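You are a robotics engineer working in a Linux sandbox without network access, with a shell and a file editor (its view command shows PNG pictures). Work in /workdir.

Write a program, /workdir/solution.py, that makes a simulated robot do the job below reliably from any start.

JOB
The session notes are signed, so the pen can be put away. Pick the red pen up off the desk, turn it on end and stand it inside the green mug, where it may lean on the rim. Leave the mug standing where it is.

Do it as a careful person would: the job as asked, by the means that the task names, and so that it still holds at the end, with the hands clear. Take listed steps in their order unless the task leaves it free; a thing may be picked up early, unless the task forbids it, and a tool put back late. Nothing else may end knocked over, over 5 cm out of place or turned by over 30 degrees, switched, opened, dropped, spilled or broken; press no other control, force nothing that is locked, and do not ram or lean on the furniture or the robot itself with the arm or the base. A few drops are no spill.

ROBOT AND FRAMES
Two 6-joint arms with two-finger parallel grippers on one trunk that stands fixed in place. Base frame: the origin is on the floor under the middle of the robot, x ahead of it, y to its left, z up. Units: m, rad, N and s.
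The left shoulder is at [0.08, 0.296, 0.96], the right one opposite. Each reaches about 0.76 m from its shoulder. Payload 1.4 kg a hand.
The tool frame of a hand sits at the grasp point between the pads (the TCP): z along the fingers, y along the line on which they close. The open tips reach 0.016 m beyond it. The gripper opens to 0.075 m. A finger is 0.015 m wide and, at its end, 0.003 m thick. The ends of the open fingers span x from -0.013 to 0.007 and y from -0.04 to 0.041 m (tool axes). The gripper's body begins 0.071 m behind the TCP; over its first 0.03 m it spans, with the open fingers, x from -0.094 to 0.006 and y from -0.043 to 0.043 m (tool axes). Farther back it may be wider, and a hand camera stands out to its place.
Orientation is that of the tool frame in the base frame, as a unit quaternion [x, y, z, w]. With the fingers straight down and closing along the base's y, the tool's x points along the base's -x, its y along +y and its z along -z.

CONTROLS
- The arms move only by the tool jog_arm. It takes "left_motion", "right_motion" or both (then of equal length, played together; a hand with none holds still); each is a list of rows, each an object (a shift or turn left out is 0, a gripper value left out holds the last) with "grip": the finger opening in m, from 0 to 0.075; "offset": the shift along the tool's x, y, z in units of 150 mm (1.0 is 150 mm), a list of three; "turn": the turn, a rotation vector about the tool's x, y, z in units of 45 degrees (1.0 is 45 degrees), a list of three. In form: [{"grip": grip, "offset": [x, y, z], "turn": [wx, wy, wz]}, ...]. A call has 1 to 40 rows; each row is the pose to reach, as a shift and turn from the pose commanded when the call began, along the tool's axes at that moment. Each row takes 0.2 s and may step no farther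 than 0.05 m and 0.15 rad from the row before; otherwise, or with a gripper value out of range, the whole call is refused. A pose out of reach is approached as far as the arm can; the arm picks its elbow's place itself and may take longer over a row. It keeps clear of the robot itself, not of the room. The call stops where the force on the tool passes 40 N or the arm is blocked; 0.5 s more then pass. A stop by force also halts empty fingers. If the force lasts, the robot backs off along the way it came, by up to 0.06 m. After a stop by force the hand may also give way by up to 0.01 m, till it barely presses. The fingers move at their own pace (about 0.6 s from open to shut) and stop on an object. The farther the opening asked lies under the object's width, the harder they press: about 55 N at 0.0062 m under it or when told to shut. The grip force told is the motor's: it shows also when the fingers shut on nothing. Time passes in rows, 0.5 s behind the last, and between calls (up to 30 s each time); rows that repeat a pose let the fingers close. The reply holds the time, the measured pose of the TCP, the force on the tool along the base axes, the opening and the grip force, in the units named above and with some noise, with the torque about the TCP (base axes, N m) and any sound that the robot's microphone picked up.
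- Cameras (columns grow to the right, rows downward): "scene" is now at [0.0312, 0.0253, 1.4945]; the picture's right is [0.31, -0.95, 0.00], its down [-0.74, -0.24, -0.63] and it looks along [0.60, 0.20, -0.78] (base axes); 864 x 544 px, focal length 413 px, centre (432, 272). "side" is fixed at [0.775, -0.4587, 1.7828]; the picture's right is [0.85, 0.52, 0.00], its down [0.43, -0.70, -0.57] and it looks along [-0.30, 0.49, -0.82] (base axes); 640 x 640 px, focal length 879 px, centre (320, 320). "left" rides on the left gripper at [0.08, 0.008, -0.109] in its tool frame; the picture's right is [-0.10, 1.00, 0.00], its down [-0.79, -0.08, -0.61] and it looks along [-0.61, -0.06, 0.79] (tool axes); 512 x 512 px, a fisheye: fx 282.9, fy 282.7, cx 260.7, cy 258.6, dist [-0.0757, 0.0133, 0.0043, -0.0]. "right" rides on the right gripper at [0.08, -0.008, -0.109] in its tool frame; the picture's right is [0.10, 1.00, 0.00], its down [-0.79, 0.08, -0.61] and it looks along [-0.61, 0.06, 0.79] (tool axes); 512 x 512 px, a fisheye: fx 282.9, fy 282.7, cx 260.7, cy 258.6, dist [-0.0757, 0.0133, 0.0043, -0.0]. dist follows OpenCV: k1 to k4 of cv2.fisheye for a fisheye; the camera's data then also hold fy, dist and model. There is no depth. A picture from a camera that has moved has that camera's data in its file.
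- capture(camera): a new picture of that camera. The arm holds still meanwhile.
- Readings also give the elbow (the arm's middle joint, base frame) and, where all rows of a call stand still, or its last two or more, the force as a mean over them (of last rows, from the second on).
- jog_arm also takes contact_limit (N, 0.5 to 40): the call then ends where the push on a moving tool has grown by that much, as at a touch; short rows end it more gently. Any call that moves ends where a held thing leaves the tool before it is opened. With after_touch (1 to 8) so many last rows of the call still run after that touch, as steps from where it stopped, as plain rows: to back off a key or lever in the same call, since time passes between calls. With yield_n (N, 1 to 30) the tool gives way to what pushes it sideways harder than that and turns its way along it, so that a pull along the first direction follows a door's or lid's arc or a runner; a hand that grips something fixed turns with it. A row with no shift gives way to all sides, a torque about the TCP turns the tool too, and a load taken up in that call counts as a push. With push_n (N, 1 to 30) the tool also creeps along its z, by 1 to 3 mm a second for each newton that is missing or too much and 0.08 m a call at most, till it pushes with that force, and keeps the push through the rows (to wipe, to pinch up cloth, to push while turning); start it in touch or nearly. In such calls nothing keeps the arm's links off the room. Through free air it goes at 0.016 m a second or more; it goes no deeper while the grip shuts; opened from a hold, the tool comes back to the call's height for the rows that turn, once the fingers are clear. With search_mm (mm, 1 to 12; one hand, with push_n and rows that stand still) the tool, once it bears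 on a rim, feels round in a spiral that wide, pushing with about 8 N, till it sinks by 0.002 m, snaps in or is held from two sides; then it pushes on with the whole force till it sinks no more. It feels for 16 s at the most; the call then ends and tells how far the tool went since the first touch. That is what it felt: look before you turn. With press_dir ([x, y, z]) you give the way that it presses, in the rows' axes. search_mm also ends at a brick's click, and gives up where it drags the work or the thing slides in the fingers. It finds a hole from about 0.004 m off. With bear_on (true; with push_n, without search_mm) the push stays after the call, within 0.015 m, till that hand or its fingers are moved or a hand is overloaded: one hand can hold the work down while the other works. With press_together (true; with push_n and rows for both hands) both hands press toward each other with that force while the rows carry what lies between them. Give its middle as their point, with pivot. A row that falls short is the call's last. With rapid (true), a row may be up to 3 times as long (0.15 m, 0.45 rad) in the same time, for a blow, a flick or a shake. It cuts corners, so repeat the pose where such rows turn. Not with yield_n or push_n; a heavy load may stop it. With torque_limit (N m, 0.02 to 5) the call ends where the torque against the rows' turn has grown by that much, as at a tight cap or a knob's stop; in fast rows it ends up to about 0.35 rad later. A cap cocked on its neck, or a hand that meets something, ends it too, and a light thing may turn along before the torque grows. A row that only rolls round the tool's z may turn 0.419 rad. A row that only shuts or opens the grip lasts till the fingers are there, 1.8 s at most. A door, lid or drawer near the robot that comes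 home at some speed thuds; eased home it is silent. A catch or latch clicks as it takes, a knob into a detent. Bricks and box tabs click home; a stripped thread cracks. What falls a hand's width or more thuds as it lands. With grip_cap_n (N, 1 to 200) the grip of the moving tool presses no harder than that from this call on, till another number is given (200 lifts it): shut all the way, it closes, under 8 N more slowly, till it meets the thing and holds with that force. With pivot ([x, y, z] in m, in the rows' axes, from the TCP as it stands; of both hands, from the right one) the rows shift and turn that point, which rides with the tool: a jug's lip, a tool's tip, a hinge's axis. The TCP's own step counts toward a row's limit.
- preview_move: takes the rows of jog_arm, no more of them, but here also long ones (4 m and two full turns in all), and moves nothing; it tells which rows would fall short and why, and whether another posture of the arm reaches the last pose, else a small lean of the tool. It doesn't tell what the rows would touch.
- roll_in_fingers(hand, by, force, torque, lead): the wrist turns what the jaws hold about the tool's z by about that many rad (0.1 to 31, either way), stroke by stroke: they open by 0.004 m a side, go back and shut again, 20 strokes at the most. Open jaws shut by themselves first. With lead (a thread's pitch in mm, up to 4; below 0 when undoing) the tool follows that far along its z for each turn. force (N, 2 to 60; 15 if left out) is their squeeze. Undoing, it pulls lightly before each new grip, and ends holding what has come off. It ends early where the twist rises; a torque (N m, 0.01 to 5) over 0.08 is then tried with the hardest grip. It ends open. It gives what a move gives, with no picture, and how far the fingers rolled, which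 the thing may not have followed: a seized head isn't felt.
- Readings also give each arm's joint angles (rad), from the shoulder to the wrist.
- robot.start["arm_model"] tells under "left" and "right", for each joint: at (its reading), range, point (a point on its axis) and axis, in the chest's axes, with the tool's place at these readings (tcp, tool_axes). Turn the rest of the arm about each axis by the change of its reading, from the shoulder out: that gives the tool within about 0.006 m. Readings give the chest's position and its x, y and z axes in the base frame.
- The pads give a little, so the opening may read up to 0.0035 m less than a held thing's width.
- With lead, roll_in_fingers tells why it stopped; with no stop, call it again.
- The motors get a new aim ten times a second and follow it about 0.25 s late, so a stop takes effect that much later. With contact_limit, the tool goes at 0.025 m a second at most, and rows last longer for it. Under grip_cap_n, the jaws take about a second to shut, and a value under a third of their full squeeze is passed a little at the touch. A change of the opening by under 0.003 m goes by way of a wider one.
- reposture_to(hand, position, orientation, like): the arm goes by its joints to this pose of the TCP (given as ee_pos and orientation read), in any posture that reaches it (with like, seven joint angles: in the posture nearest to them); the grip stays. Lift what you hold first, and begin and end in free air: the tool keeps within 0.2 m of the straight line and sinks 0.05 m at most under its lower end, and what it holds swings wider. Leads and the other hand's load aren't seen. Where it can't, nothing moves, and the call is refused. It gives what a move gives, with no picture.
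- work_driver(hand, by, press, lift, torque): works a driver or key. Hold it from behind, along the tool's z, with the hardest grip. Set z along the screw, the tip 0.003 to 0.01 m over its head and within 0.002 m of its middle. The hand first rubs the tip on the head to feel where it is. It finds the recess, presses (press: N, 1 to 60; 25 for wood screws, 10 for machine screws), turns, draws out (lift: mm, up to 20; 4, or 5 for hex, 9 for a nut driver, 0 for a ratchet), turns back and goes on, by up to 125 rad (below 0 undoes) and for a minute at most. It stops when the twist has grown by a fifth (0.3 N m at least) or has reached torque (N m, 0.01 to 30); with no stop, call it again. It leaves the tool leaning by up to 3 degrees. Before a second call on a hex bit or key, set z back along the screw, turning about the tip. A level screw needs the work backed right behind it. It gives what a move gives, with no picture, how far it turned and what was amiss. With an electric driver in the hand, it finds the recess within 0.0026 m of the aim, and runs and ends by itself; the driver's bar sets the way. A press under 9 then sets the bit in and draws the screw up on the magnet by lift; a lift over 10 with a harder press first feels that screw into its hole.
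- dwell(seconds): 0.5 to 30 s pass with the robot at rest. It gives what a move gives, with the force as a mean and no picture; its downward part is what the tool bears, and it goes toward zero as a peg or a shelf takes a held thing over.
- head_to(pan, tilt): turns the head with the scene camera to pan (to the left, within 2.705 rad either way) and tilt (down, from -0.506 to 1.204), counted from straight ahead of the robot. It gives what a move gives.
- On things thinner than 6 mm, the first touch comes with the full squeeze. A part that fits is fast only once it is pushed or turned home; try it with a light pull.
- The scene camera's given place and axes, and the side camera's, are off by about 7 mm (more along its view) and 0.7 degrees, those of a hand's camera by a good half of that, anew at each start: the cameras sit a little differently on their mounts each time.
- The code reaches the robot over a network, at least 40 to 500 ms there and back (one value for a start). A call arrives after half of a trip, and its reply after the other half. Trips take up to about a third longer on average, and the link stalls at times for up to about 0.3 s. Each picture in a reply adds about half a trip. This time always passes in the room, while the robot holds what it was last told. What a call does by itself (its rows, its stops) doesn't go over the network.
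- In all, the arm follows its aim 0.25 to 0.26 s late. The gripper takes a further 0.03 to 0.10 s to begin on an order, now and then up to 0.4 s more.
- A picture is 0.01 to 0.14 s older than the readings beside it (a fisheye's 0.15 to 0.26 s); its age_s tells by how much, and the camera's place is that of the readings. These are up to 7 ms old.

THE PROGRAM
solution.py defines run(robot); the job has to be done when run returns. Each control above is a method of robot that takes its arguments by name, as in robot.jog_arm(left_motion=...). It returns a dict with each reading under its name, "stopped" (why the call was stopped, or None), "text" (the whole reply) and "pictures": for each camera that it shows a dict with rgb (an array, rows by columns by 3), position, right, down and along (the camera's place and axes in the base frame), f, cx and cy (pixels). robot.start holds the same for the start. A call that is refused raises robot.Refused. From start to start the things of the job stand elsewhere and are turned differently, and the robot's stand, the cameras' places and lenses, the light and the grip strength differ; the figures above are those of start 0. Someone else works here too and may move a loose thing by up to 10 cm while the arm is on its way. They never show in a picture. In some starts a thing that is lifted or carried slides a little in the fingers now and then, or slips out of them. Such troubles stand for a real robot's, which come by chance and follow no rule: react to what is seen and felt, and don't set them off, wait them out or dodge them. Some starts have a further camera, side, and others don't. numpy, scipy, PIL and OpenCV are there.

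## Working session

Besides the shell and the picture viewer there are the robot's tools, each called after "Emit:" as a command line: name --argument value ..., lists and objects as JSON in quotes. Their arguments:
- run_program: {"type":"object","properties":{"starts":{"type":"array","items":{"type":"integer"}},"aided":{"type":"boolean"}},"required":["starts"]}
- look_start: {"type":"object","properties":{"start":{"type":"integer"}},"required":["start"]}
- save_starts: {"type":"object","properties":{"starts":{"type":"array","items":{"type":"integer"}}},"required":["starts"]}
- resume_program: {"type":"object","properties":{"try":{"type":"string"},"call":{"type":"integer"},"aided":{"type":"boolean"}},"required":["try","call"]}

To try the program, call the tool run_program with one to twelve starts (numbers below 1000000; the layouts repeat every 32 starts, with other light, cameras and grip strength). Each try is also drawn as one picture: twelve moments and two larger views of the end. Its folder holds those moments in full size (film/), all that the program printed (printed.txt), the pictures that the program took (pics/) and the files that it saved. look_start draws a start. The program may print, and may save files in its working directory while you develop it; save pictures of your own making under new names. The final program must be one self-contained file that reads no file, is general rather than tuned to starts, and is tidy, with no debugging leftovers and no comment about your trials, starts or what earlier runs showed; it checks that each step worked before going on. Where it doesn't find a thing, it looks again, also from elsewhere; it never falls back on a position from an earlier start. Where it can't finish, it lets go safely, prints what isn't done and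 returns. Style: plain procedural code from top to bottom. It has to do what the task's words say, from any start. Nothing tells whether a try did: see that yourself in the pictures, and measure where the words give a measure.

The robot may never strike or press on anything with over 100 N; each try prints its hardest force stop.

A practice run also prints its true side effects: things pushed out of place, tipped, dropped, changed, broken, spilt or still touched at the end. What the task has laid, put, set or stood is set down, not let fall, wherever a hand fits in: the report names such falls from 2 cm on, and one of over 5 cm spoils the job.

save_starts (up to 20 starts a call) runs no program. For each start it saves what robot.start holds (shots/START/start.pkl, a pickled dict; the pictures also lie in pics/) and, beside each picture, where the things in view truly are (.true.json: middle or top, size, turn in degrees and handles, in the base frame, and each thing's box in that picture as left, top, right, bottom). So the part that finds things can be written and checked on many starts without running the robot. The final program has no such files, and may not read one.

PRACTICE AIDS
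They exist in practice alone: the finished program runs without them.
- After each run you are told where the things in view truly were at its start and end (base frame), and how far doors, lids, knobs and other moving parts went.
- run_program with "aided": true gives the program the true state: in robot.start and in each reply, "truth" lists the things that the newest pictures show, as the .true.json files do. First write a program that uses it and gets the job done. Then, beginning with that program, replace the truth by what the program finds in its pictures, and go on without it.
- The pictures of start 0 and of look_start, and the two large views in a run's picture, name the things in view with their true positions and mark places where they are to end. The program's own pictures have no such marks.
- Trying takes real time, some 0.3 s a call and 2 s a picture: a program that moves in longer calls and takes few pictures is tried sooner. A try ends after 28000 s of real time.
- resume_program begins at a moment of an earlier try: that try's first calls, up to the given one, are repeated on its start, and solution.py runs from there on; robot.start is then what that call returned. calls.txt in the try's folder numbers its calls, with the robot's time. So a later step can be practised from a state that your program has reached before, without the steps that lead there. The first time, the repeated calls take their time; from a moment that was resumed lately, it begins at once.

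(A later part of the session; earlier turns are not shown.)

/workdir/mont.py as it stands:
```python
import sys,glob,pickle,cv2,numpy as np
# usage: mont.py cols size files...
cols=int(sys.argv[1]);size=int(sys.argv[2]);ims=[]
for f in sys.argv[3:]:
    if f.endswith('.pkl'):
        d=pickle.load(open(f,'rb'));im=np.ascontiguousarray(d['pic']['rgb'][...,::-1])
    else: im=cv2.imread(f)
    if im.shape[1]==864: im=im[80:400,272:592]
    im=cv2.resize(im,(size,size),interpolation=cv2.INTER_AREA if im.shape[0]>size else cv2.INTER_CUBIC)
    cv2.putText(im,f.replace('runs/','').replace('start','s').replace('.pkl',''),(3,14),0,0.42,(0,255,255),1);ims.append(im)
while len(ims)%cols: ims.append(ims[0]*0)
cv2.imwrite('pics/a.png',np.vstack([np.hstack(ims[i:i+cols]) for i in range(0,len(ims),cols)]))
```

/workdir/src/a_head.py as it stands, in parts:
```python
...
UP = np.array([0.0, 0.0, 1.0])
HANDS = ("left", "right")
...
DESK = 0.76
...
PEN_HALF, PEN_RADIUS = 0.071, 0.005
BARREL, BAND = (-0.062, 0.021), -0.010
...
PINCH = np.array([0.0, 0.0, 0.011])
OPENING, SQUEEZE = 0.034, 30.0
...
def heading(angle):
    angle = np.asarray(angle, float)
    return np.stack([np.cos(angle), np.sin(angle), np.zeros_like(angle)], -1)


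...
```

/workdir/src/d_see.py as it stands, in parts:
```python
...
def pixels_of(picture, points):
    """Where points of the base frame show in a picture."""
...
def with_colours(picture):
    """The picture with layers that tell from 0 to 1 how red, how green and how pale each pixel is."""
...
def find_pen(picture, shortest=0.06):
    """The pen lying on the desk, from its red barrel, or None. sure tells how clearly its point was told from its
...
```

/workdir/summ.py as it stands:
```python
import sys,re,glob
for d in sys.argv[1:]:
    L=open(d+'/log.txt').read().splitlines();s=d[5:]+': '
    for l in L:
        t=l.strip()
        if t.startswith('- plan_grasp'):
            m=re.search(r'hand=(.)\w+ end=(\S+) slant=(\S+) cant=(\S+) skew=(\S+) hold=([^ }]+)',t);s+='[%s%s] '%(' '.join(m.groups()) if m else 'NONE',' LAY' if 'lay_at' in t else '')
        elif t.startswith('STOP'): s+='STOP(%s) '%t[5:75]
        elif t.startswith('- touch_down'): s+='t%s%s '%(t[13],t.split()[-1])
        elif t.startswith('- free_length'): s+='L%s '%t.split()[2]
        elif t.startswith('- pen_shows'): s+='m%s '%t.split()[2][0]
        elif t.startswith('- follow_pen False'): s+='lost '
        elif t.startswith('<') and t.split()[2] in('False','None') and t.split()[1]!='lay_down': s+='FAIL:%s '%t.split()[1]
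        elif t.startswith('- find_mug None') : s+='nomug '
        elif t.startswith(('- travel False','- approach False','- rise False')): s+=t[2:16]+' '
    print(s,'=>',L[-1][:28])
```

Emit:
run_program --starts '[22,25,26,27,28,29,30,31,56,45]' --aided true

```text
start 22: the program ran to its end; ended at 112 s after 92 calls; force stops 0; side effects: none; picture: runs/011_start22/film.png
truly, at the start (base frame, m): pen middle [0.452, -0.122, 0.765], turned 56.0 degrees; mug top [0.59, -0.008, 0.767], turned -35.0 degrees; sticky notes middle [0.4, 0.31, 0.765], turned -78.0 degrees; mug middle [0.605, -0.018, 0.807], turned -35.0 degrees
truly, at the end (base frame, m): pen middle [0.589, -0.017, 0.826], turned 59.0 degrees; mug top [0.59, -0.008, 0.767], turned -35.0 degrees; sticky notes middle [0.4, 0.31, 0.765], turned -78.0 degrees; headphone lead middle [0.485, 0.492, 0.765]; headphone plug middle [0.602, 0.31, 0.767], turned -90.0 degrees; wired headphones middle [0.717, 0.51, 0.794], turned -90.0 degrees
truly, parts that move: fn key slides from 0 (shut) to 1 (open) mm: -0 at the start, -0 to -0 on the way, -0 at the end; alt key slides from 0 (shut) to 1 (open) mm: -0 at the start, -0 to -0 on the way, -0 at the end; control key slides from 0 (shut) to 1 (open) mm: -0 at the start, -0 to -0 on the way, -0 at the end; space bar slides from 0 (shut) to 1 (open) mm: -0 at the start, -0 to -0 on the way, -0 at the end; letter z key slides from 0 (shut) to 1 (open) mm: -0 at the start, -0 to -0 on the way, -0 at the end; shift key slides from 0 (shut) to 1 (open) mm: -0 at the start, -0 to -0 on the way, -0 at the end; letter x key slides from 0 (shut) to 1 (open) mm: -0 at the start, -0 to -0 on the way, -0 at the end; letter c key slides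 from 0 (shut) to 1 (open) mm: -0 at the start, -0 to -0 on the way, -0 at the end
The pen stands in the mug. rounds 2

start 25: the program ran to its end; ended at 144 s after 107 calls; force stops 0; side effects: none; picture: runs/011_start25/film.png
truly, at the start (base frame, m): pen middle [0.496, 0.026, 0.765], turned 4.0 degrees; mug top [0.44, -0.101, 0.767], turned -56.0 degrees; mug middle [0.45, -0.116, 0.807], turned -56.0 degrees; sticky notes middle [0.4, 0.31, 0.765], turned -78.0 degrees; headphone plug middle [0.602, 0.31, 0.767], turned -90.0 degrees; headphone lead middle [0.485, 0.492, 0.765]; space bar middle [0.734, -0.224, 0.767], slid to -0.0 (shut 0.0, open 0.001)
truly, at the end (base frame, m): pen middle [0.432, -0.104, 0.824], turned 19.0 degrees; mug top [0.44, -0.101, 0.767], turned -56.0 degrees; sticky notes middle [0.4, 0.31, 0.765], turned -78.0 degrees; headphone lead middle [0.485, 0.492, 0.765]; headphone plug middle [0.602, 0.31, 0.767], turned -90.0 degrees; mug middle [0.45, -0.116, 0.807], turned -56.0 degrees; wired headphones middle [0.717, 0.51, 0.794], turned -90.0 degrees
truly, parts that move: space bar slides from 0 (shut) to 1 (open) mm: -0 at the start, -0 to -0 on the way, -0 at the end; control key slides from 0 (shut) to 1 (open) mm: -0 at the start, -0 to -0 on the way, -0 at the end; fn key slides from 0 (shut) to 1 (open) mm: -0 at the start, -0 to -0 on the way, -0 at the end; shift key slides from 0 (shut) to 1 (open) mm: -0 at the start, -0 to -0 on the way, -0 at the end; caps key slides from 0 (shut) to 1 (open) mm: -0 at the start, -0 to -0 on the way, -0 at the end; alt key slides from 0 (shut) to 1 (open) mm: -0 at the start, -0 to -0 on the way, -0 at the end; tab key slides from 0 (shut) to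 1 (open) mm: -0 at the start, -0 to -0 on the way, -0 at the end; escape key slides from 0 (shut) to 1 (open) mm: -0 at the start, -0 to -0 on the way, -0 at the end
The pen stands in the mug. rounds 2

start 26: the program ran to its end; ended at 504 s after 188 calls; force stops 0; side effects: none; picture: runs/011_start26/film.png
truly, at the start (base frame, m): pen middle [0.514, 0.034, 0.765], turned 37.0 degrees; sticky notes middle [0.45, 0.31, 0.765], turned -78.0 degrees; mug middle [0.662, -0.186, 0.807], turned 175.0 degrees; headphone plug middle [0.652, 0.31, 0.767], turned -90.0 degrees
truly, at the end (base frame, m): pen middle [0.514, 0.034, 0.765], turned 37.0 degrees; mug top [0.68, -0.188, 0.767], turned 175.0 degrees; sticky notes middle [0.45, 0.31, 0.765], turned -78.0 degrees; headphone lead middle [0.535, 0.492, 0.765]; headphone plug middle [0.652, 0.31, 0.767], turned -90.0 degrees
truly, parts that move: control key slides from 0 (shut) to 1 (open) mm: -0 at the start, -0 to -0 on the way, -0 at the end; fn key slides from 0 (shut) to 1 (open) mm: -0 at the start, -0 to -0 on the way, -0 at the end; alt key slides from 0 (shut) to 1 (open) mm: -0 at the start, -0 to -0 on the way, -0 at the end; shift key slides from 0 (shut) to 1 (open) mm: -0 at the start, -0 to -0 on the way, -0 at the end; letter z key slides from 0 (shut) to 1 (open) mm: -0 at the start, -0 to -0 on the way, -0 at the end; caps key slides from 0 (shut) to 1 (open) mm: -0 at the start, -0 to -0 on the way, -0 at the end; letter x key slides from 0 (shut) to 1 (open) mm: -0 at the start, -0 to -0 on the way, -0 at the end; letter a key slides from 0 (shut) to 1 (open) mm: -0 at the start, -0 to -0 on the way, -0 at the end
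Not done: the pen still lies on the desk; it could not be got into the mug. rounds 10

start 27: the program ran to its end; ended at 69 s after 55 calls; force stops 0; side effects: none; picture: runs/011_start27/film.png
truly, at the start (base frame, m): pen middle [0.394, -0.048, 0.765], turned 97.0 degrees; mug middle [0.537, -0.087, 0.807], turned 68.0 degrees; sticky notes middle [0.4, 0.36, 0.765], turned -78.0 degrees; space bar middle [0.734, -0.174, 0.767], slid to -0.0 (shut 0.0, open 0.001); second alt key middle [0.736, -0.249, 0.767], slid to -0.0 (shut 0.0, open 0.001); menu key middle [0.736, -0.272, 0.767], slid to -0.0 (shut 0.0, open 0.001)
truly, at the end (base frame, m): pen middle [0.515, -0.093, 0.832], turned 146.0 degrees; mug top [0.53, -0.103, 0.767], turned 68.0 degrees; sticky notes middle [0.4, 0.36, 0.765], turned -78.0 degrees; headphone lead middle [0.485, 0.542, 0.765]; headphone plug middle [0.602, 0.36, 0.767], turned -90.0 degrees
truly, parts that move: space bar slides from 0 (shut) to 1 (open) mm: -0 at the start, -0 to -0 on the way, -0 at the end; second alt key slides from 0 (shut) to 1 (open) mm: -0 at the start, -0 to -0 on the way, -0 at the end; menu key slides from 0 (shut) to 1 (open) mm: -0 at the start, -0 to -0 on the way, -0 at the end; control key slides from 0 (shut) to 1 (open) mm: -0 at the start, -0 to -0 on the way, -0 at the end; fn key slides from 0 (shut) to 1 (open) mm: -0 at the start, -0 to -0 on the way, -0 at the end; alt key slides from 0 (shut) to 1 (open) mm: -0 at the start, -0 to -0 on the way, -0 at the end; shift key slides from 0 (shut) to 1 (open) mm: -0 at the start, -0 to -0 on the way, -0 at the end; letter z key slides from 0 (shut) to 1 (open) mm: -0 at the start, -0 to -0 on the way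, -0 at the end
The pen stands in the mug. rounds 1

start 28: the program ran to its end; ended at 71 s after 50 calls; force stops 0; side effects: none; picture: runs/011_start28/film.png
truly, at the start (base frame, m): pen middle [0.524, 0.155, 0.765], turned 30.0 degrees; mug top [0.615, -0.191, 0.767], turned -11.0 degrees; sticky notes middle [0.4, 0.36, 0.765], turned -78.0 degrees; headphone lead middle [0.485, 0.542, 0.765]; mug middle [0.633, -0.195, 0.807], turned -11.0 degrees; headphone plug middle [0.602, 0.36, 0.767], turned -90.0 degrees
truly, at the end (base frame, m): pen middle [0.61, -0.183, 0.826], turned -21.0 degrees; mug top [0.615, -0.191, 0.767], turned -11.0 degrees; sticky notes middle [0.4, 0.36, 0.765], turned -78.0 degrees; headphone lead middle [0.485, 0.542, 0.765]; headphone plug middle [0.602, 0.36, 0.767], turned -90.0 degrees
truly, parts that move: control key slides from 0 (shut) to 1 (open) mm: -0 at the start, -0 to -0 on the way, -0 at the end; fn key slides from 0 (shut) to 1 (open) mm: -0 at the start, -0 to -0 on the way, -0 at the end; shift key slides from 0 (shut) to 1 (open) mm: -0 at the start, -0 to -0 on the way, -0 at the end; caps key slides from 0 (shut) to 1 (open) mm: -0 at the start, -0 to -0 on the way, -0 at the end; alt key slides from 0 (shut) to 1 (open) mm: -0 at the start, -0 to -0 on the way, -0 at the end; letter z key slides from 0 (shut) to 1 (open) mm: -0 at the start, -0 to -0 on the way, -0 at the end; tab key slides from 0 (shut) to 1 (open) mm: -0 at the start, -0 to -0 on the way, -0 at the end; letter a key slides from 0 (shut) to 1 (open) mm: -0 at the start, -0 to -0 on the way, -0 at the end
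The pen stands in the mug. rounds 1

start 29: the program ran to its end; ended at 174 s after 115 calls; force stops 0; side effects: none; picture: runs/011_start29/film.png
truly, at the start (base frame, m): pen middle [0.546, 0.012, 0.765], turned -160.0 degrees; mug top [0.634, -0.185, 0.767], turned -174.0 degrees; sticky notes middle [0.45, 0.36, 0.765], turned -78.0 degrees; mug middle [0.616, -0.187, 0.807], turned -174.0 degrees; headphone lead middle [0.535, 0.542, 0.765]; headphone plug middle [0.652, 0.36, 0.767], turned -90.0 degrees
truly, at the end (base frame, m): pen middle [0.614, -0.188, 0.833], turned -174.0 degrees; mug top [0.634, -0.185, 0.767], turned -174.0 degrees; sticky notes middle [0.45, 0.36, 0.765], turned -78.0 degrees; headphone lead middle [0.535, 0.542, 0.765]; headphone plug middle [0.652, 0.36, 0.767], turned -90.0 degrees
truly, parts that move: control key slides from 0 (shut) to 1 (open) mm: -0 at the start, -0 to -0 on the way, -0 at the end; fn key slides from 0 (shut) to 1 (open) mm: -0 at the start, -0 to -0 on the way, -0 at the end; alt key slides from 0 (shut) to 1 (open) mm: -0 at the start, -0 to -0 on the way, -0 at the end; shift key slides from 0 (shut) to 1 (open) mm: -0 at the start, -0 to -0 on the way, -0 at the end; letter z key slides from 0 (shut) to 1 (open) mm: -0 at the start, -0 to -0 on the way, -0 at the end; letter x key slides from 0 (shut) to 1 (open) mm: -0 at the start, -0 to -0 on the way, -0 at the end; caps key slides from 0 (shut) to 1 (open) mm: -0 at the start, -0 to -0 on the way, -0 at the end; letter a key slides from 0 (shut) to 1 (open) mm: -0 at the start, -0 to -0 on the way, -0 at the end
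The pen stands in the mug. rounds 2

start 30: the program ran to its end; ended at 133 s after 109 calls; force stops 0; side effects: none; picture: runs/011_start30/film.png
truly, at the start (base frame, m): pen middle [0.524, 0.057, 0.765], turned -48.0 degrees; mug top [0.673, 0.036, 0.767], turned 102.0 degrees; sticky notes middle [0.45, 0.36, 0.765], turned -78.0 degrees; mug middle [0.669, 0.053, 0.807], turned 102.0 degrees
truly, at the end (base frame, m): pen middle [0.691, 0.046, 0.833], turned -148.0 degrees; mug top [0.673, 0.036, 0.767], turned 102.0 degrees; sticky notes middle [0.45, 0.36, 0.765], turned -78.0 degrees; headphone lead middle [0.535, 0.542, 0.765]; headphone plug middle [0.652, 0.36, 0.767], turned -90.0 degrees
truly, parts that move: control key slides from 0 (shut) to 1 (open) mm: -0 at the start, -0 to -0 on the way, -0 at the end; fn key slides from 0 (shut) to 1 (open) mm: -0 at the start, -0 to -0 on the way, -0 at the end; shift key slides from 0 (shut) to 1 (open) mm: -0 at the start, -0 to -0 on the way, -0 at the end; alt key slides from 0 (shut) to 1 (open) mm: -0 at the start, -0 to -0 on the way, -0 at the end; caps key slides from 0 (shut) to 1 (open) mm: -0 at the start, -0 to -0 on the way, -0 at the end; tab key slides from 0 (shut) to 1 (open) mm: -0 at the start, -0 to -0 on the way, -0 at the end; space bar slides from 0 (shut) to 1 (open) mm: -0 at the start, -0 to -0 on the way, -0 at the end; escape key slides from 0 (shut) to 1 (open) mm: -0 at the start, -0 to -0 on the way, -0 at the end
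The pen stands in the mug. rounds 2

start 31: the program ran to its end; ended at 271 s after 176 calls; force stops 0; side effects: none; picture: runs/011_start31/film.png
truly, at the start (base frame, m): pen middle [0.607, 0.026, 0.765], turned -26.0 degrees; mug top [0.611, -0.113, 0.767], turned -179.0 degrees; mug middle [0.593, -0.113, 0.807], turned -179.0 degrees; sticky notes middle [0.45, 0.36, 0.765], turned -78.0 degrees
truly, at the end (base frame, m): pen middle [0.616, -0.137, 0.836], turned 83.0 degrees; mug top [0.611, -0.113, 0.767], turned -179.0 degrees; sticky notes middle [0.45, 0.36, 0.765], turned -78.0 degrees; headphone lead middle [0.535, 0.542, 0.765]; headphone plug middle [0.652, 0.36, 0.767], turned -90.0 degrees
truly, parts that move: control key slides from 0 (shut) to 1 (open) mm: -0 at the start, -0 to -0 on the way, -0 at the end; fn key slides from 0 (shut) to 1 (open) mm: -0 at the start, -0 to -0 on the way, -0 at the end; shift key slides from 0 (shut) to 1 (open) mm: -0 at the start, -0 to -0 on the way, -0 at the end; alt key slides from 0 (shut) to 1 (open) mm: -0 at the start, -0 to -0 on the way, -0 at the end; caps key slides from 0 (shut) to 1 (open) mm: -0 at the start, -0 to -0 on the way, -0 at the end; letter z key slides from 0 (shut) to 1 (open) mm: -0 at the start, -0 to -0 on the way, -0 at the end; letter a key slides from 0 (shut) to 1 (open) mm: -0 at the start, -0 to -0 on the way, -0 at the end; letter x key slides from 0 (shut) to 1 (open) mm: -0 at the start, -0 to -0 on the way, -0 at the end
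The pen stands in the mug. rounds 6

start 56: the program ran to its end; ended at 184 s after 126 calls; force stops 0; side effects: none; picture: runs/011_start56/film.png
truly, at the start (base frame, m): pen middle [0.623, -0.003, 0.765], turned 20.0 degrees; mug top [0.582, -0.102, 0.767], turned -26.0 degrees; sticky notes middle [0.45, 0.36, 0.765], turned -78.0 degrees; mug middle [0.598, -0.11, 0.807], turned -26.0 degrees; headphone lead middle [0.535, 0.542, 0.765]; headphone plug middle [0.652, 0.36, 0.767], turned -90.0 degrees
truly, at the end (base frame, m): pen middle [0.574, -0.099, 0.825], turned -46.0 degrees; mug top [0.582, -0.102, 0.767], turned -26.0 degrees; sticky notes middle [0.45, 0.36, 0.765], turned -78.0 degrees; headphone lead middle [0.535, 0.542, 0.765]; headphone plug middle [0.652, 0.36, 0.767], turned -90.0 degrees
truly, parts that move: control key slides from 0 (shut) to 1 (open) mm: -0 at the start, -0 to -0 on the way, -0 at the end; fn key slides from 0 (shut) to 1 (open) mm: -0 at the start, -0 to -0 on the way, -0 at the end; shift key slides from 0 (shut) to 1 (open) mm: -0 at the start, -0 to -0 on the way, -0 at the end; alt key slides from 0 (shut) to 1 (open) mm: -0 at the start, -0 to -0 on the way, -0 at the end; letter z key slides from 0 (shut) to 1 (open) mm: -0 at the start, -0 to -0 on the way, -0 at the end; caps key slides from 0 (shut) to 1 (open) mm: -0 at the start, -0 to -0 on the way, -0 at the end; letter x key slides from 0 (shut) to 1 (open) mm: -0 at the start, -0 to -0 on the way, -0 at the end; letter c key slides from 0 (shut) to 1 (open) mm: -0 at the start, -0 to -0 on the way, -0 at the end
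The pen stands in the mug. rounds 3

start 45: the program ran to its end; ended at 159 s after 115 calls; force stops 0; side effects: none; picture: runs/011_start45/film.png
truly, at the start (base frame, m): pen middle [0.512, 0.156, 0.765], turned -130.0 degrees; mug top [0.652, -0.214, 0.767], turned -44.0 degrees; sticky notes middle [0.45, 0.36, 0.765], turned -78.0 degrees; headphone lead middle [0.535, 0.542, 0.765]; mug middle [0.665, -0.227, 0.807], turned -44.0 degrees; headphone plug middle [0.652, 0.36, 0.767], turned -90.0 degrees
truly, at the end (base frame, m): pen middle [0.632, -0.218, 0.832], turned -174.0 degrees; mug top [0.652, -0.214, 0.767], turned -44.0 degrees; sticky notes middle [0.45, 0.36, 0.765], turned -78.0 degrees; headphone lead middle [0.535, 0.542, 0.765]; headphone plug middle [0.652, 0.36, 0.767], turned -90.0 degrees
truly, parts that move: control key slides from 0 (shut) to 1 (open) mm: -0 at the start, -0 to -0 on the way, -0 at the end; fn key slides from 0 (shut) to 1 (open) mm: -0 at the start, -0 to -0 on the way, -0 at the end; shift key slides from 0 (shut) to 1 (open) mm: -0 at the start, -0 to -0 on the way, -0 at the end; alt key slides from 0 (shut) to 1 (open) mm: -0 at the start, -0 to -0 on the way, -0 at the end; caps key slides from 0 (shut) to 1 (open) mm: -0 at the start, -0 to -0 on the way, -0 at the end; letter z key slides from 0 (shut) to 1 (open) mm: -0 at the start, -0 to -0 on the way, -0 at the end; letter a key slides from 0 (shut) to 1 (open) mm: -0 at the start, -0 to -0 on the way, -0 at the end; letter x key slides from 0 (shut) to 1 (open) mm: -0 at the start, -0 to -0 on the way, -0 at the end
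The pen stands in the mug. rounds 2
```

```bash
cd /workdir && python summ.py runs/011* | cut -c1-700; cut -c1-230 runs/011_start26/log.txt | head -42
```

```text
011_start22: [r 1 77 0 0 0 LAY] nomug nomug tT5.4 tT-0.2 tT4.8 [r 1 -64 0 0 0.043] tT3.4 tT-0.7 L0.111 L0.11 tT3.8 mT  => The pen stands in the mug.
011_start25: [l 1 65 6 0 -0.04 LAY] tT10.2 tT-0.2 tT9.1 [r 1 -58 0 12 0.043] tT4.1 tT0.1 L0.118 L0.12 tT-3.5 mT  => The pen stands in the mug.
011_start26: [r 1 65 0 0 0.04 LAY] [r 1 51 6 0 0 LAY] nomug lost FAIL:pick_up [r 1 65 0 0 0.04 LAY] [l -1 90 -6 15 0 LAY] [r 1 65 0 0 0 LAY] [l -1 90 -6 15 0 LAY] [r 1 65 0 0 0 LAY] FAIL:hover_over_pen [r 1 65 0 0 0.04 LAY] [l -1 90 -6 15 0 LAY] [r 1 65 0 0 0 LAY] nomug [l -1 77 -6 15 -0.04 LAY] [r 1 65 0 0 0 LAY] FAIL:hover_over_pen [r 1 65 0 0 0.04 LAY] [l -1 90 -6 15 0 LAY] [r 1 65 0 0 0 LAY] nomug [r 1 51 6 0 0.04 LAY] [l 1 77 0 0 0.04 LAY] FAIL:hover_over_pen [r 1 65 0 0 0.04 LAY] [r 1 51 6 0 0 LAY] nomug lost FAIL:pick_up [r 1 65 0 0 0.04 LAY] [l -1 90 -6 15 0 LAY] [r 1 65 0 0 0.04 LAY] [r 1 51 6 0 0 LAY] nomug lost FAIL:pick_up [r 1 65 0 0 0.04 LAY] [l -1 90 -6 15 0 LAY] [r 1 65 0 0 0
011_start27: [r -1 -70 -6 12 0.043] tT3.7 tT-0.6 L0.115 L0.115 tT1.0 mT  => The pen stands in the mug.
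011_start28: [l 1 -70 0 12 0.043] tT6.5 tT-0.3 L0.111 L0.11 tT-1.5 mT  => The pen stands in the mug.
011_start29: [l -1 51 6 0 0 LAY] nomug nomug tT-5.4 tT-1.9 tT-8.6 [r -1 -58 0 0 0.043] tT3.7 tT0.0 L0.111 L0.11 tT-4.2 mT  => The pen stands in the mug.
011_start30: [l 1 65 0 0 0 LAY] tT5.2 tT-0.3 tT4.2 [l 1 -70 0 0 0.043] tT5.7 tT0.1 L0.117 L0.117 tT-3.9 mT  => The pen stands in the mug.
011_start31: [l 1 51 0 0 0 LAY] lost FAIL:pick_up [l 1 65 0 0 0.04 LAY] tT4.2 lost FAIL:pick_up [l 1 65 0 0 0.04 LAY] tT4.1 lost FAIL:pick_up [l 1 65 0 0 0.04 LAY] tT4.1 lost FAIL:pick_up [l 1 65 0 0 0.04 LAY] tT4.2 tT0.1 tT6.6 [l 1 -70 0 0 0.043] nomug tT6.3 tT-0.2 L0.113 L0.113 tT-0.2 mT  => The pen stands in the mug.
011_start45: [r -1 51 0 0 0.04 LAY] nomug tT3.5 tT-0.1 tT4.4 [r -1 -58 0 0 0.043] nomug tT5.6 tT-0.4 L0.111 L0.108 tT-1.8 mT  => The pen stands in the mug.
011_start56: [l 1 51 12 -15 0 LAY] FAIL:hover_over_pen [l 1 51 12 -15 0 LAY] tT-1.4 tT-1.4 tT0.0 tT-1.7 [l 1 -58 6 0 0.043] nomug tT4.0 tT0.0 L0.11 L0.11 tT-3.6 mT  => The pen stands in the mug.
 > survey
   LOOK 1 scene  TRUE pen [0.514, 0.034, 0.765] yaw 37.0 tilt 0 z [0.76, 0.77]
   - find_mug {place=[ 0.675 -0.186  0.76 ] handles=2 shows=(0.9201 0.9877) areas=(0.005263 0.003788)} 
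   - find_pen {place=[0.512 0.037 0.765] way=[ 0.799  0.601 -0.   ] sure=0.3863 whole=True length=0.07961 thickness=0.0143} 
 < survey on the desk 
 > hover_over_pen
   - plan_grasp {hand=right end=1 slant=65 cant=0 skew=0 hold=0.04 lay_at={place=[0.487 0.012 0.765] way=[-0.121  0.993  0.   ]}} 
   - set_grip None right at [ 0.28  -0.449  0.979] aim [ 1. -1.  1.] F [-1.4, 0.0, -1.4] w 0.0341
   - travel True right at [0.478 0.009 0.894] aim [-2.  1. -5.] F [-4.9, -4.1, -0.3] w 0.0341
   LOOK 2 right  TRUE pen [0.514, 0.034, 0.765] yaw 37.0 tilt 0 z [0.76, 0.77] mug [ 0.681 -0.188]
   - find_pen {place=[0.533 0.08  0.765] way=[ 0.789  0.615 -0.   ] sure=1.407 whole=True length=0.0928 thickness=0.009752} 
   - find_mug {place=[ 0.734 -0.169  0.76 ] handles=2 shows=(0.9724 0.8501) areas=(0.006991 0.001211)} 
   - plan_grasp {hand=right end=1 slant=51 cant=6 skew=0 hold=0 lay_at={place=[0.508 0.055 0.765] way=[-0.138  0.99   0.   ]}} 
   - set_grip None right at [0.478 0.009 0.894] aim [-2.  1. -5.] F [-4.3, -3.0, -1.1] w 0.0341
   - travel True right at [0.528 0.075 0.894] aim [-1.  1. -5.] F [-11.6, -10.0, -1.6] w 0.0341
   LOOK 3 right  TRUE pen [0.514, 0.034, 0.765] yaw 37.0 tilt 0 z [0.76, 0.77] mug [ 0.681 -0.188]
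   - find_pen {place=[0.528 0.078 0.765] way=[ 0.797  0.605 -0.   ] sure=3.246 whole=True length=0.09225 thickness=0.01021} 
   - find_mug None 
 < hover_over_pen {hand=right end=1 slant=51 cant=6 skew=0 hold=0 lay_at={place=[0.504 0.053 0.765] way=[-0.138  0.99   0.   ]}} 
 > pick_up
   LOOK 4 right  TRUE pen [0.514, 0.034, 0.765] yaw 37.0 tilt 0 z [0.76, 0.77] mug [ 0.681 -0.188]
   - find_pen {place=[0.525 0.078 0.765] way=[ 0.795  0.607 -0.   ] sure=2.344 whole=True length=0.1002 thickness=0.01062} 
   - follow_pen True 
   LOOK 5 right  TRUE pen [0.514, 0.034, 0.765] yaw 37.0 tilt 0 z [0.76, 0.77] mug [ 0.681 -0.188]
   - find_pen None 
   - follow_pen False 
 < pick_up False 
 - set_grip None right at [0.522 0.078 0.804] aim [ -3.  -1. -10.] F [0.5, -0.8, 1.3] w 0.0341
 > survey
   - rise True right at [0.522 0.078 0.876] aim [ 1.  3. 12.] F [0.6, 0.9, -2.6] w 0.0341
   LOOK 6 scene  TRUE pen [0.514, 0.034, 0.765] yaw 37.0 tilt 0 z [0.76, 0.77]
   - find_mug {place=[ 0.675 -0.186  0.76 ] handles=2 shows=(0.9154 0.9885) areas=(0.005261 0.003787)} 
   - find_pen {place=[0.512 0.037 0.765] way=[ 0.802  0.598 -0.   ] sure=0.3728 whole=True length=0.07908 thickness=0.01435} 
 < survey on the desk 
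 > hover_over_pen
   - plan_grasp {hand=right end=1 slant=65 cant=0 skew=0 hold=0.04 lay_at={place=[0.487 0.012 0.765] way=[-0.117  0.993  0.   ]}} 
   - set_grip None right at [ 0.279 -0.448  0.98 ] aim [ 1. -2.  0.] F [-2.5, 2.0, -2.3] w 0.0341
   - travel True right at [0.478 0.008 0.894] aim [-2.  2. -4.] F [-5.9, -4.7, -1.2] w 0.0341
   LOOK 7 right  TRUE pen [0.514, 0.034, 0.765] yaw 37.0 tilt 0 z [0.76, 0.77] mug [ 0.681 -0.188]
   - find_pen {place=[0.532 0.08  0.765] way=[ 0.78   0.626 -0.   ] sure=1.713 whole=True length=0.09222 thickness=0.009053} 
   - find_mug {place=[ 0.734 -0.169  0.76 ] handles=2 shows=(0.9692 0.8623) areas=(0.007016 0.001222)} 
   - plan_grasp {hand=left end=-1 slant=90 cant=-6 skew=15 hold=0 lay_at={place=[0.497 0.08  0.765] way=[-0.152  0.988  0.   ]}} 
```

```bash
cd /workdir && cat > t_ba.py <<'E'
import pickle,glob,sys,os,re
from scipy.optimize import least_squares
exec(open('src/a_head.py').read()+open('src/d_see.py').read())
np.set_printoptions(precision=0,suppress=True,linewidth=220)
def corrected(picture,error):
    turn=Rotation.from_rotvec([*error[1:],0]).as_matrix();tcp=picture['tcp']
    return dict(picture,position=tcp+turn@(picture['position']-tcp)-error[0]*UP,**{k:turn@picture[k] for k in('right','down','along')})
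def fit(sight,pen,error,height=None,L=0.083):
    def res(x):
        ends=np.array([*x[:2],DESK+PEN_RADIUS])+np.outer([-L/2,L/2],heading(x[2]))
        r=[((pixels_of(corrected(p,x[3:]),ends)-px)/2.0).ravel() for p,px in sight]
        pri=[(x[3]-0.003)/0.008 if height is None else (x[3]-height)/0.002,x[4]/.05,x[5]/.05]
        return np.concatenate(r+[pri])
    mid=pen['place']+np.mean(BARREL)*pen['way']
    s=least_squares(res,[*mid[:2],np.arctan2(*pen['way'][1::-1]),*error],x_scale=[.01,.01,.1,.01,.1,.1],loss='soft_l1',f_scale=2.0)
    x=s.x;way=heading(x[2])
    return dict(place=np.array([*x[:2],DESK+PEN_RADIUS])-np.mean(BARREL)*way,way=way),x[3:],abs(s.fun[:-3]).max()*2
def load(f):
    d=pickle.load(open(f,'rb'));d['p']=with_colours(d['pic']);h=d['cam']
    if h in HANDS: d['p']['tcp']=np.array(d['state'][h+'_ee_pos'])
    return d
rows=[]
for run in sorted(glob.glob('runs/009*')+glob.glob('runs/01*')):
    fs=sorted(glob.glob(run+'/c*.pkl'),key=lambda f:int(os.path.basename(f)[1:].split('_')[0]));n=0
    for k,f in enumerate(fs[:-3]):
        if 'hover' not in f: continue
        seq=[f]
        for g in fs[k+1:]:
            if 'pick_up' not in g: break
            seq.append(g)
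        if len(seq)<4 and not('start26' in f and len(seq)==3): continue
        n+=1
        if n>2: continue
        D=[load(g) for g in seq[:3]+seq[3:][-1:]];g=D[1]['grasp']
        if g['slant']<0 and len(sys.argv)<2: continue
        err=np.array([0.003,0,0]);sight=[];est=[];old=[];pen=None;touch=None
        for j,d in enumerate(D):
            if j==3:
                R=Rotation.from_quat(d['state'][d['cam']+'_orientation']).as_matrix()
                touch=d['p']['tcp'][2]+(R@PINCH)[2]-DESK-PEN_RADIUS-0.0015-0.6*OPENING*abs(np.sin(g['cant']));err[0]=touch
            p=corrected(d['p'],err);s=find_pen(p,shortest=0.04);o=find_pen(d['p'],shortest=0.04)
            if not s: est.append(None);old.append(None);continue
            if pen is not None and s['way']@pen['way']<0: s=dict(s,place=s['place']+2*np.mean(BARREL)*s['way'],way=-s['way'])
            if o and o['way']@s['way']<0: o=dict(o,place=o['place']+2*np.mean(BARREL)*o['way'],way=-o['way'])
            mid=s['place']+np.mean(BARREL)*s['way']
            sight.append((d['p'],pixels_of(p,mid+np.outer([-.5,.5],s['way'])*s['length'])))
            pen,err,r=fit(sight,s,err,touch);est.append((pen,err.copy(),r,s['length']));old.append(o)
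        ref=[e for e in est if e][-1];w=ref[0]['way']*g['end'];M=np.array([w,np.cross(UP,w)])
        T=D[0]['truth']['pen']['centre']
        print(f[5:21].ljust(16),'%4.0f %3.0f %3.0f'%tuple(np.degrees([g['slant'],g['cant'],g['skew']])),'old',*[M@(o['place']-ref[0]['place'])*1000 if o else '--' for o in old[:3]],
          'new',*[M@(e[0]['place']-ref[0]['place'])*1000 if e else '--' for e in est[:3]],'h',np.array([e[1][0]*1000 if e else 99 for e in est[:3]]),touch and round(touch*1000),'tilt',np.degrees(M[:,:2]@ref[1][1:]),'res %.0f'%ref[2],'ref-true',M@(ref[0]['place']-T)*1000,flush=True)
E
timeout 550 python t_ba.py
```

```text
009_start13/c02_   51   0   0 old [-3.  2.] [ 0. -0.] [5. 1.] new [1. 2.] [ 1. -2.] [-0. -1.] h [1. 3. 5.] 2 tilt [-1. -2.] res 2 ref-true [ 10. -10.]
009_start24/c06_   57   6 -15 old [1. 5.] [-4.  8.] [-5.  6.] new [10.  1.] [-2.  2.] [-0. -0.] h [-14. -11.  -8.] -5 tilt [-3.  0.] res 10 ref-true [1. 7.]
009_start8/c05_l   77   0   0 old [2. 7.] [1. 4.] [1. 2.] new [0. 7.] [1. 2.] [0. 0.] h [3. 1. 0.] 0 tilt [-3.  1.] res 1 ref-true [ 3. -3.]
010_start16/c002   77   0   0 old [-9. -4.] [-9. -3.] [-9. -1.] new [-4. -4.] [-2. -2.] [ 0. -0.] h [-1. -3. -5.] -1 tilt [ 2. -3.] res 2 ref-true [6. 2.]
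010_start18/c002   65   0   0 old [-4. -5.] [-2. -1.] [-2. -1.] new [ 0. -5.] [1. 1.] [1. 1.] h [-2. -1. -2.] 1 tilt [ 2. -1.] res 1 ref-true [16. -2.]
010_start19/c005   77   0   0 old [-8. -4.] [-5. -3.] [-5. -1.] new [-6. -4.] [-5. -2.] [-3. -1.] h [1. 3. 2.] -1 tilt [ 2. -3.] res 3 ref-true [8. 4.]
011_start22/c003   77   0   0 old [ 5. -7.] [ 3. -4.] [ 4. -2.] new [ 4. -7.] [-0. -2.] [ 0. -0.] h [3. 3. 4.] 4 tilt [3. 1.] res 1 ref-true [22.  8.]
011_start25/c003   65   6   0 old [ 9. -9.] [ 6. -5.] [ 6. -2.] new [ 8. -9.] [ 5. -0.] [2. 1.] h [3. 0. 5.] 7 tilt [4. 3.] res 5 ref-true [  0. -13.]
011_start26/c003   51   6   0 old [20. -3.] [18. -1.] -- new [ 9. -4.] [ 2. -0.] [0. 0.] h [12. 10. 12.] None tilt [2. 6.] res 1 ref-true [18. 30.]
011_start26/c023   51   6   0 old [20. -2.] [18. -0.] -- new [ 9. -3.] [1. 1.] [0. 0.] h [12. 11. 12.] None tilt [1. 6.] res 1 ref-true [18. 29.]
011_start29/c003   51   6   0 old [-20.  11.] [-25.   7.] [-30.   5.] new [-4. 11.] [-1.  1.] [-0.  0.] h [-4. -8. -7.] -9 tilt [-4. -4.] res 2 ref-true [17.  7.]
011_start30/c003   65   0   0 old [4. 3.] [4. 1.] [ 5. -0.] new [1. 3.] [-1.  0.] [-1. -0.] h [4. 5. 5.] 4 tilt [-1.  0.] res 1 ref-true [-1. -3.]
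011_start31/c005   65   0   0 old [-0. -8.] [-2. -5.] [-2. -1.] new [ 5. -9.] [ 2. -3.] [ 0. -0.] h [-1. -3. -3.] 3 tilt [3. 1.] res 29 ref-true [ 7. -0.]
011_start31/c010   65   0   0 old [-0. -5.] [-2. -3.] [-2. -1.] new [ 4. -6.] [ 2. -1.] [0. 0.] h [-1. -3. -3.] 3 tilt [2. 1.] res 2 ref-true [ 7. -3.]
011_start45/c002   51   0   0 old [-2.  2.] [ 1. -0.] [5. 0.] new [1. 2.] [ 1. -2.] [ 0. -1.] h [1. 3. 6.] 2 tilt [-1. -2.] res 3 ref-true [13. -6.]
011_start56/c004   51  12 -15 old [-4.  7.] [-10.  10.] [-13.  10.] new [1. 7.] [0. 4.] [1. 2.] h [ -3. -10. -10.] -7 tilt [-3.  0.] res 2 ref-true [6. 6.]
```

```bash
cd /workdir && timeout 550 python t_ba.py all | grep " -[567][0-9] " | cut -c1-220; grep -B12 -A1 "follow_pen False" runs/011_start31/log.txt | cut -c1-170 | sed -n 15,32p; grep -A8 "plan_grasp" runs/011_start56/log.txt | head -12 | cut -c1-200; python mont.py 3 512 runs/011_start31/c00[6-8]*.pkl runs/011_start26/c00[3-5]*.pkl
```

```text
009_start10/c02_  -58   0   0 old [-5.  5.] [-4.  2.] [-3.  1.] new [-3.  5.] [-2. -0.] [-1. -0.] h [-3. -3. -5.] -2 tilt [-2. -2.] res 2 ref-true [ 5. -2.]
009_start11/c02_  -70  -6   0 old [-1.  9.] [-2.  5.] [-1.  3.] new [-1.  8.] [-4.  2.] [-2.  1.] h [3. 2. 3.] 1 tilt [-4. -1.] res 3 ref-true [ 8. -2.]
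009_start12/c02_  -64   0  12 old [-4.  4.] [-3.  1.] [-2.  0.] new [-4.  4.] [-2. -2.] [-1. -1.] h [3. 3. 2.] 1 tilt [-1. -2.] res 2 ref-true [  1. -12.]
009_start12/c07_  -58   0   0 old [-2.  5.] [-2.  2.] [-1.  1.] new [-2.  5.] [-2. -0.] [-1. -1.] h [ 3.  1. -1.] 1 tilt [-2. -1.] res 2 ref-true [ -1. -12.]
009_start13/c07_  -58   0   0 old [4. 1.] [ 1. -0.] [ 0. -0.] new [5. 1.] [-1. -1.] [-0. -1.] h [ 1. -4. -4.] 4 tilt [-0.  1.] res 3 ref-true [2. 4.]
009_start24/c11_  -70   0   0 old [-3.  7.] [-2.  5.] [-2.  3.] new [-3.  7.] [-1.  3.] [-1.  1.] h [3. 2. 0.] 0 tilt [-4. -2.] res 2 ref-true [12. -3.]
009_start6/c02_l  -58   0 -12 old [-1. 14.] [0. 8.] [1. 3.] new [ 1. 14.] [1. 2.] [ 2. -0.] h [-1.  2.  2.] 1 tilt [-6. -0.] res 3 ref-true [ 5. -5.]
009_start6/c19_l  -58   0   0 old [-7. 11.] [-3.  5.] [-2.  1.] new [-5. 11.] [-0. -0.] [-0. -2.] h [-1.  3.  3.] 1 tilt [-4. -3.] res 3 ref-true [ 8. -2.]
009_start9/c02_l  -70   0   0 old [9. 5.] [5. 3.] [3. 2.] new [8. 5.] [1. 1.] [-1.  1.] h [3. 1. 1.] 6 tilt [-2.  3.] res 2 ref-true [-0.  2.]
009_start9/c08_l  -70   0   0 old [7. 5.] [4. 3.] [2. 2.] new [8. 5.] [0. 1.] [-1.  0.] h [2. 0. 2.] 5 tilt [-2.  3.] res 2 ref-true [-0.  2.]
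010_start14/c006  -70   0   0 old [-2. -1.] [-1. -0.] [ 0. -1.] new [-2. -1.] [0. 0.] [ 1. -0.] h [ 1. -0. -1.] -2 tilt [ 0. -1.] res 2 ref-true [3. 4.]
010_start15/c002  -64   0   0 old [-1. -0.] [ 1. -0.] [ 2. -0.] new [-3. -1.] [-1. -0.] [-0. -0.] h [5. 7. 9.] 2 tilt [ 0. -0.] res 2 ref-true [6. 9.]
010_start16/c007  -58   0   0 old [3. 0.] [2. 0.] [ 2. -0.] new [3. 0.] [ 1. -0.] [ 0. -0.] h [3. 2. 1.] 4 tilt [0. 1.] res 1 ref-true [ 5. -1.]
010_start17/c002  -58   0 -12 old [4. 4.] [2. 2.] [1. 1.] new [4. 4.] [0. 1.] [-1.  0.] h [ 3.  0. -0.] 8 tilt [-2.  1.] res 2 ref-true [-12.  10.]
010_start18/c007  -70   0   0 old [-5.  1.] [-4. -0.] [-2. -0.] new [-5.  1.] [-3. -1.] [-0. -0.] h [-2. -6. -8.] 0 tilt [-0. -2.] res 2 ref-true [-5.  5.]
010_start19/c010  -70   0   0 old [-1. -5.] [-1. -3.] [-2. -2.] new [ 1. -5.] [-1. -2.] [-1. -0.] h [-1. -2. -4.] -2 tilt [ 2. -1.] res 1 ref-true [-1.  1.]
010_start20/c002  -70   0  12 old [  0. -11.] [-1. -7.] [-1. -3.] new [  0. -11.] [-2. -3.] [-1. -1.] h [1. 2. 1.] 4 tilt [ 5. -0.] res 1 ref-true [-9.  1.]
010_start21/c006  -70   0   0 old [8. 4.] [6. 2.] [3. 1.] new [8. 4.] [ 4. -0.] [ 1. -0.] h [2. 3. 2.] 5 tilt [-1.  4.] res 2 ref-true [-5.  0.]
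010_start6/c002_  -58   0 -12 old [-3. 16.] [-1. 10.] [-0.  6.] new [-2. 16.] [-0.  5.] [0. 2.] h [3. 3. 4.] 2 tilt [-7. -1.] res 3 ref-true [ 6. -8.]
010_start8/c006_  -58   0   0 old [-5. -0.] [-4.  1.] [-2. -0.] new [-5. -0.] [-2.  1.] [-1. -0.] h [1. 0. 1.] 0 tilt [ 0. -2.] res 1 ref-true [7. 4.]
011_start22/c008  -64   0   0 old [-0. -8.] [-1. -5.] [-2. -3.] new [ 0. -8.] [-2. -2.] [-3. -2.] h [ 0. -1. -4.] 2 tilt [ 4. -1.] res 5 ref-true [-2.  2.]
011_start25/c008  -58   0  12 old [-1. -4.] [-1. -2.] [-1. -1.] new [ 0. -4.] [-1. -0.] [-0.  0.] h [-0.  0. -1.] 3 tilt [ 2. -1.] res 1 ref-true [7. 7.]
011_start27/c002  -70  -6  12 old [-9.  4.] [-7.  1.] [-5.  0.] new [-8.  4.] [-1. -2.] [ 0. -1.] h [-1. -3. -4.] 0 tilt [-1. -4.] res 2 ref-true [  3. -11.]
011_start28/c002  -70   0  12 old [ 5. -7.] [ 1. -4.] [ 1. -3.] new [ 5. -7.] [-2. -1.] [-2. -1.] h [ 1. -1. -3.] 5 tilt [3. 2.] res 3 ref-true [-5. -4.]
011_start29/c009  -58   0   0 old [-3. -1.] [-0. -1.] [-0. -0.] new [-2. -1.] [ 1. -1.] [ 1. -0.] h [1. 3. 3.] 2 tilt [ 1. -1.] res 1 ref-true [2. 3.]
011_start30/c009  -70   0   0 old [7. 4.] [4. 2.] [1. 2.] new [7. 4.] [1. 0.] [-1.  0.] h [5. 3. 5.] 4 tilt [-2.  3.] res 2 ref-true [ 3. -1.]
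011_start45/c007  -58   0   0 old [4. 2.] [2. 1.] [-1. -0.] new [7. 2.] [ 2. -0.] [ 0. -1.] h [-0. -4. -7.] 4 tilt [-1.  1.] res 3 ref-true [5. 1.]
011_start56/c010  -58   6   0 old [ 1. 10.] [2. 6.] [1. 4.] new [ 5. 10.] [4. 1.] [2. 0.] h [ -5. -10.  -8.] 0 tilt [-5.  1.] res 4 ref-true [ 7. -7.]
--
   - find_mug {place=[ 0.621 -0.137  0.76 ] handles=2 shows=(0.9745 0.9608) areas=(0.006881 0.001514)} 
 < hover_over_pen {hand=left end=1 slant=65 cant=0 skew=0 hold=0.04 lay_at={place=[0.56  0.125 0.765] way=[ 0.146 -0.989  0.   ]}} 
 > pick_up
   LOOK 6 left  TRUE pen [0.607, 0.086, 0.766] yaw -24.0 tilt 54 z [0.758, 0.774] mug [ 0.612 -0.113]
   - find_pen {place=[0.609 0.079 0.765] way=[ 0.913 -0.408 -0.   ] sure=1.007 whole=True length=0.08326 thickness=0.01117} 
   - follow_pen True 
   LOOK 7 left  TRUE pen [0.607, 0.086, 0.766] yaw -24.0 tilt 54 z [0.758, 0.774] mug [ 0.612 -0.113]
   - find_pen {place=[0.61  0.083 0.765] way=[ 0.916 -0.402 -0.   ] sure=0.8485 whole=True length=0.08331 thickness=0.01016} 
   - follow_pen True 
   - touch_down True left at [0.571 0.1   0.779] aim [-0.  2. -9.] F [-2.4, 0.8, 3.4] w 0.034 off [-1.  0.] above nominal 4.2
   LOOK 8 left  TRUE pen [0.607, 0.086, 0.766] yaw -24.0 tilt 54 z [0.758, 0.774] mug [ 0.612 -0.113]
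   - find_pen None 
   - follow_pen False 
 < pick_up False 
--
   - find_mug {place=[ 0.621 -0.137  0.76 ] handles=2 shows=(0.9789 0.9602) areas=(0.006901 0.001495)} 
 < hover_over_pen {hand=left end=1 slant=65 cant=0 skew=0 hold=0.04 lay_at={place=[0.56  0.125 0.765] way=[ 0.145 -0.989  0.   ]}} 
   - plan_grasp {hand=left end=1 slant=51 cant=12 skew=-15 hold=0 lay_at={place=[0.623 0.155 0.765] way=[0.659 0.752 0.   ]}} 
   - set_grip None left at [0.274 0.444 0.959] aim [-0.  0.  0.] F [0.2, 0.2, -0.1] w 0.0341
   - travel True left at [0.615 0.    0.888] aim [ 1. -4.  1.] F [7.3, -4.5, 2.2] w 0.0341
   LOOK 2 left  TRUE pen [0.623, -0.003, 0.765] yaw 20.0 tilt 0 z [0.76, 0.77] mug [ 0.581 -0.102]
   - find_pen None 
 < hover_over_pen None 
 > survey
   LOOK 3 scene  TRUE pen [0.623, -0.003, 0.765] yaw 20.0 tilt 0 z [0.76, 0.77] mug [ 0.582 -0.102]
   - find_mug {place=[ 0.579 -0.107  0.76 ] handles=1 shows=(0.9322 0.9921) areas=(0.004396 0.003881)} 
--
   - plan_grasp {hand=left end=1 slant=51 cant=12 skew=-15 hold=0 lay_at={place=[0.624 0.155 0.765] way=[0.658 0.753 0.   ]}} 
   - set_grip None left at [0.278 0.45  0.979] aim [2. 0. 1.] F [-2.7, -1.8, -1.8] w 0.0341
```

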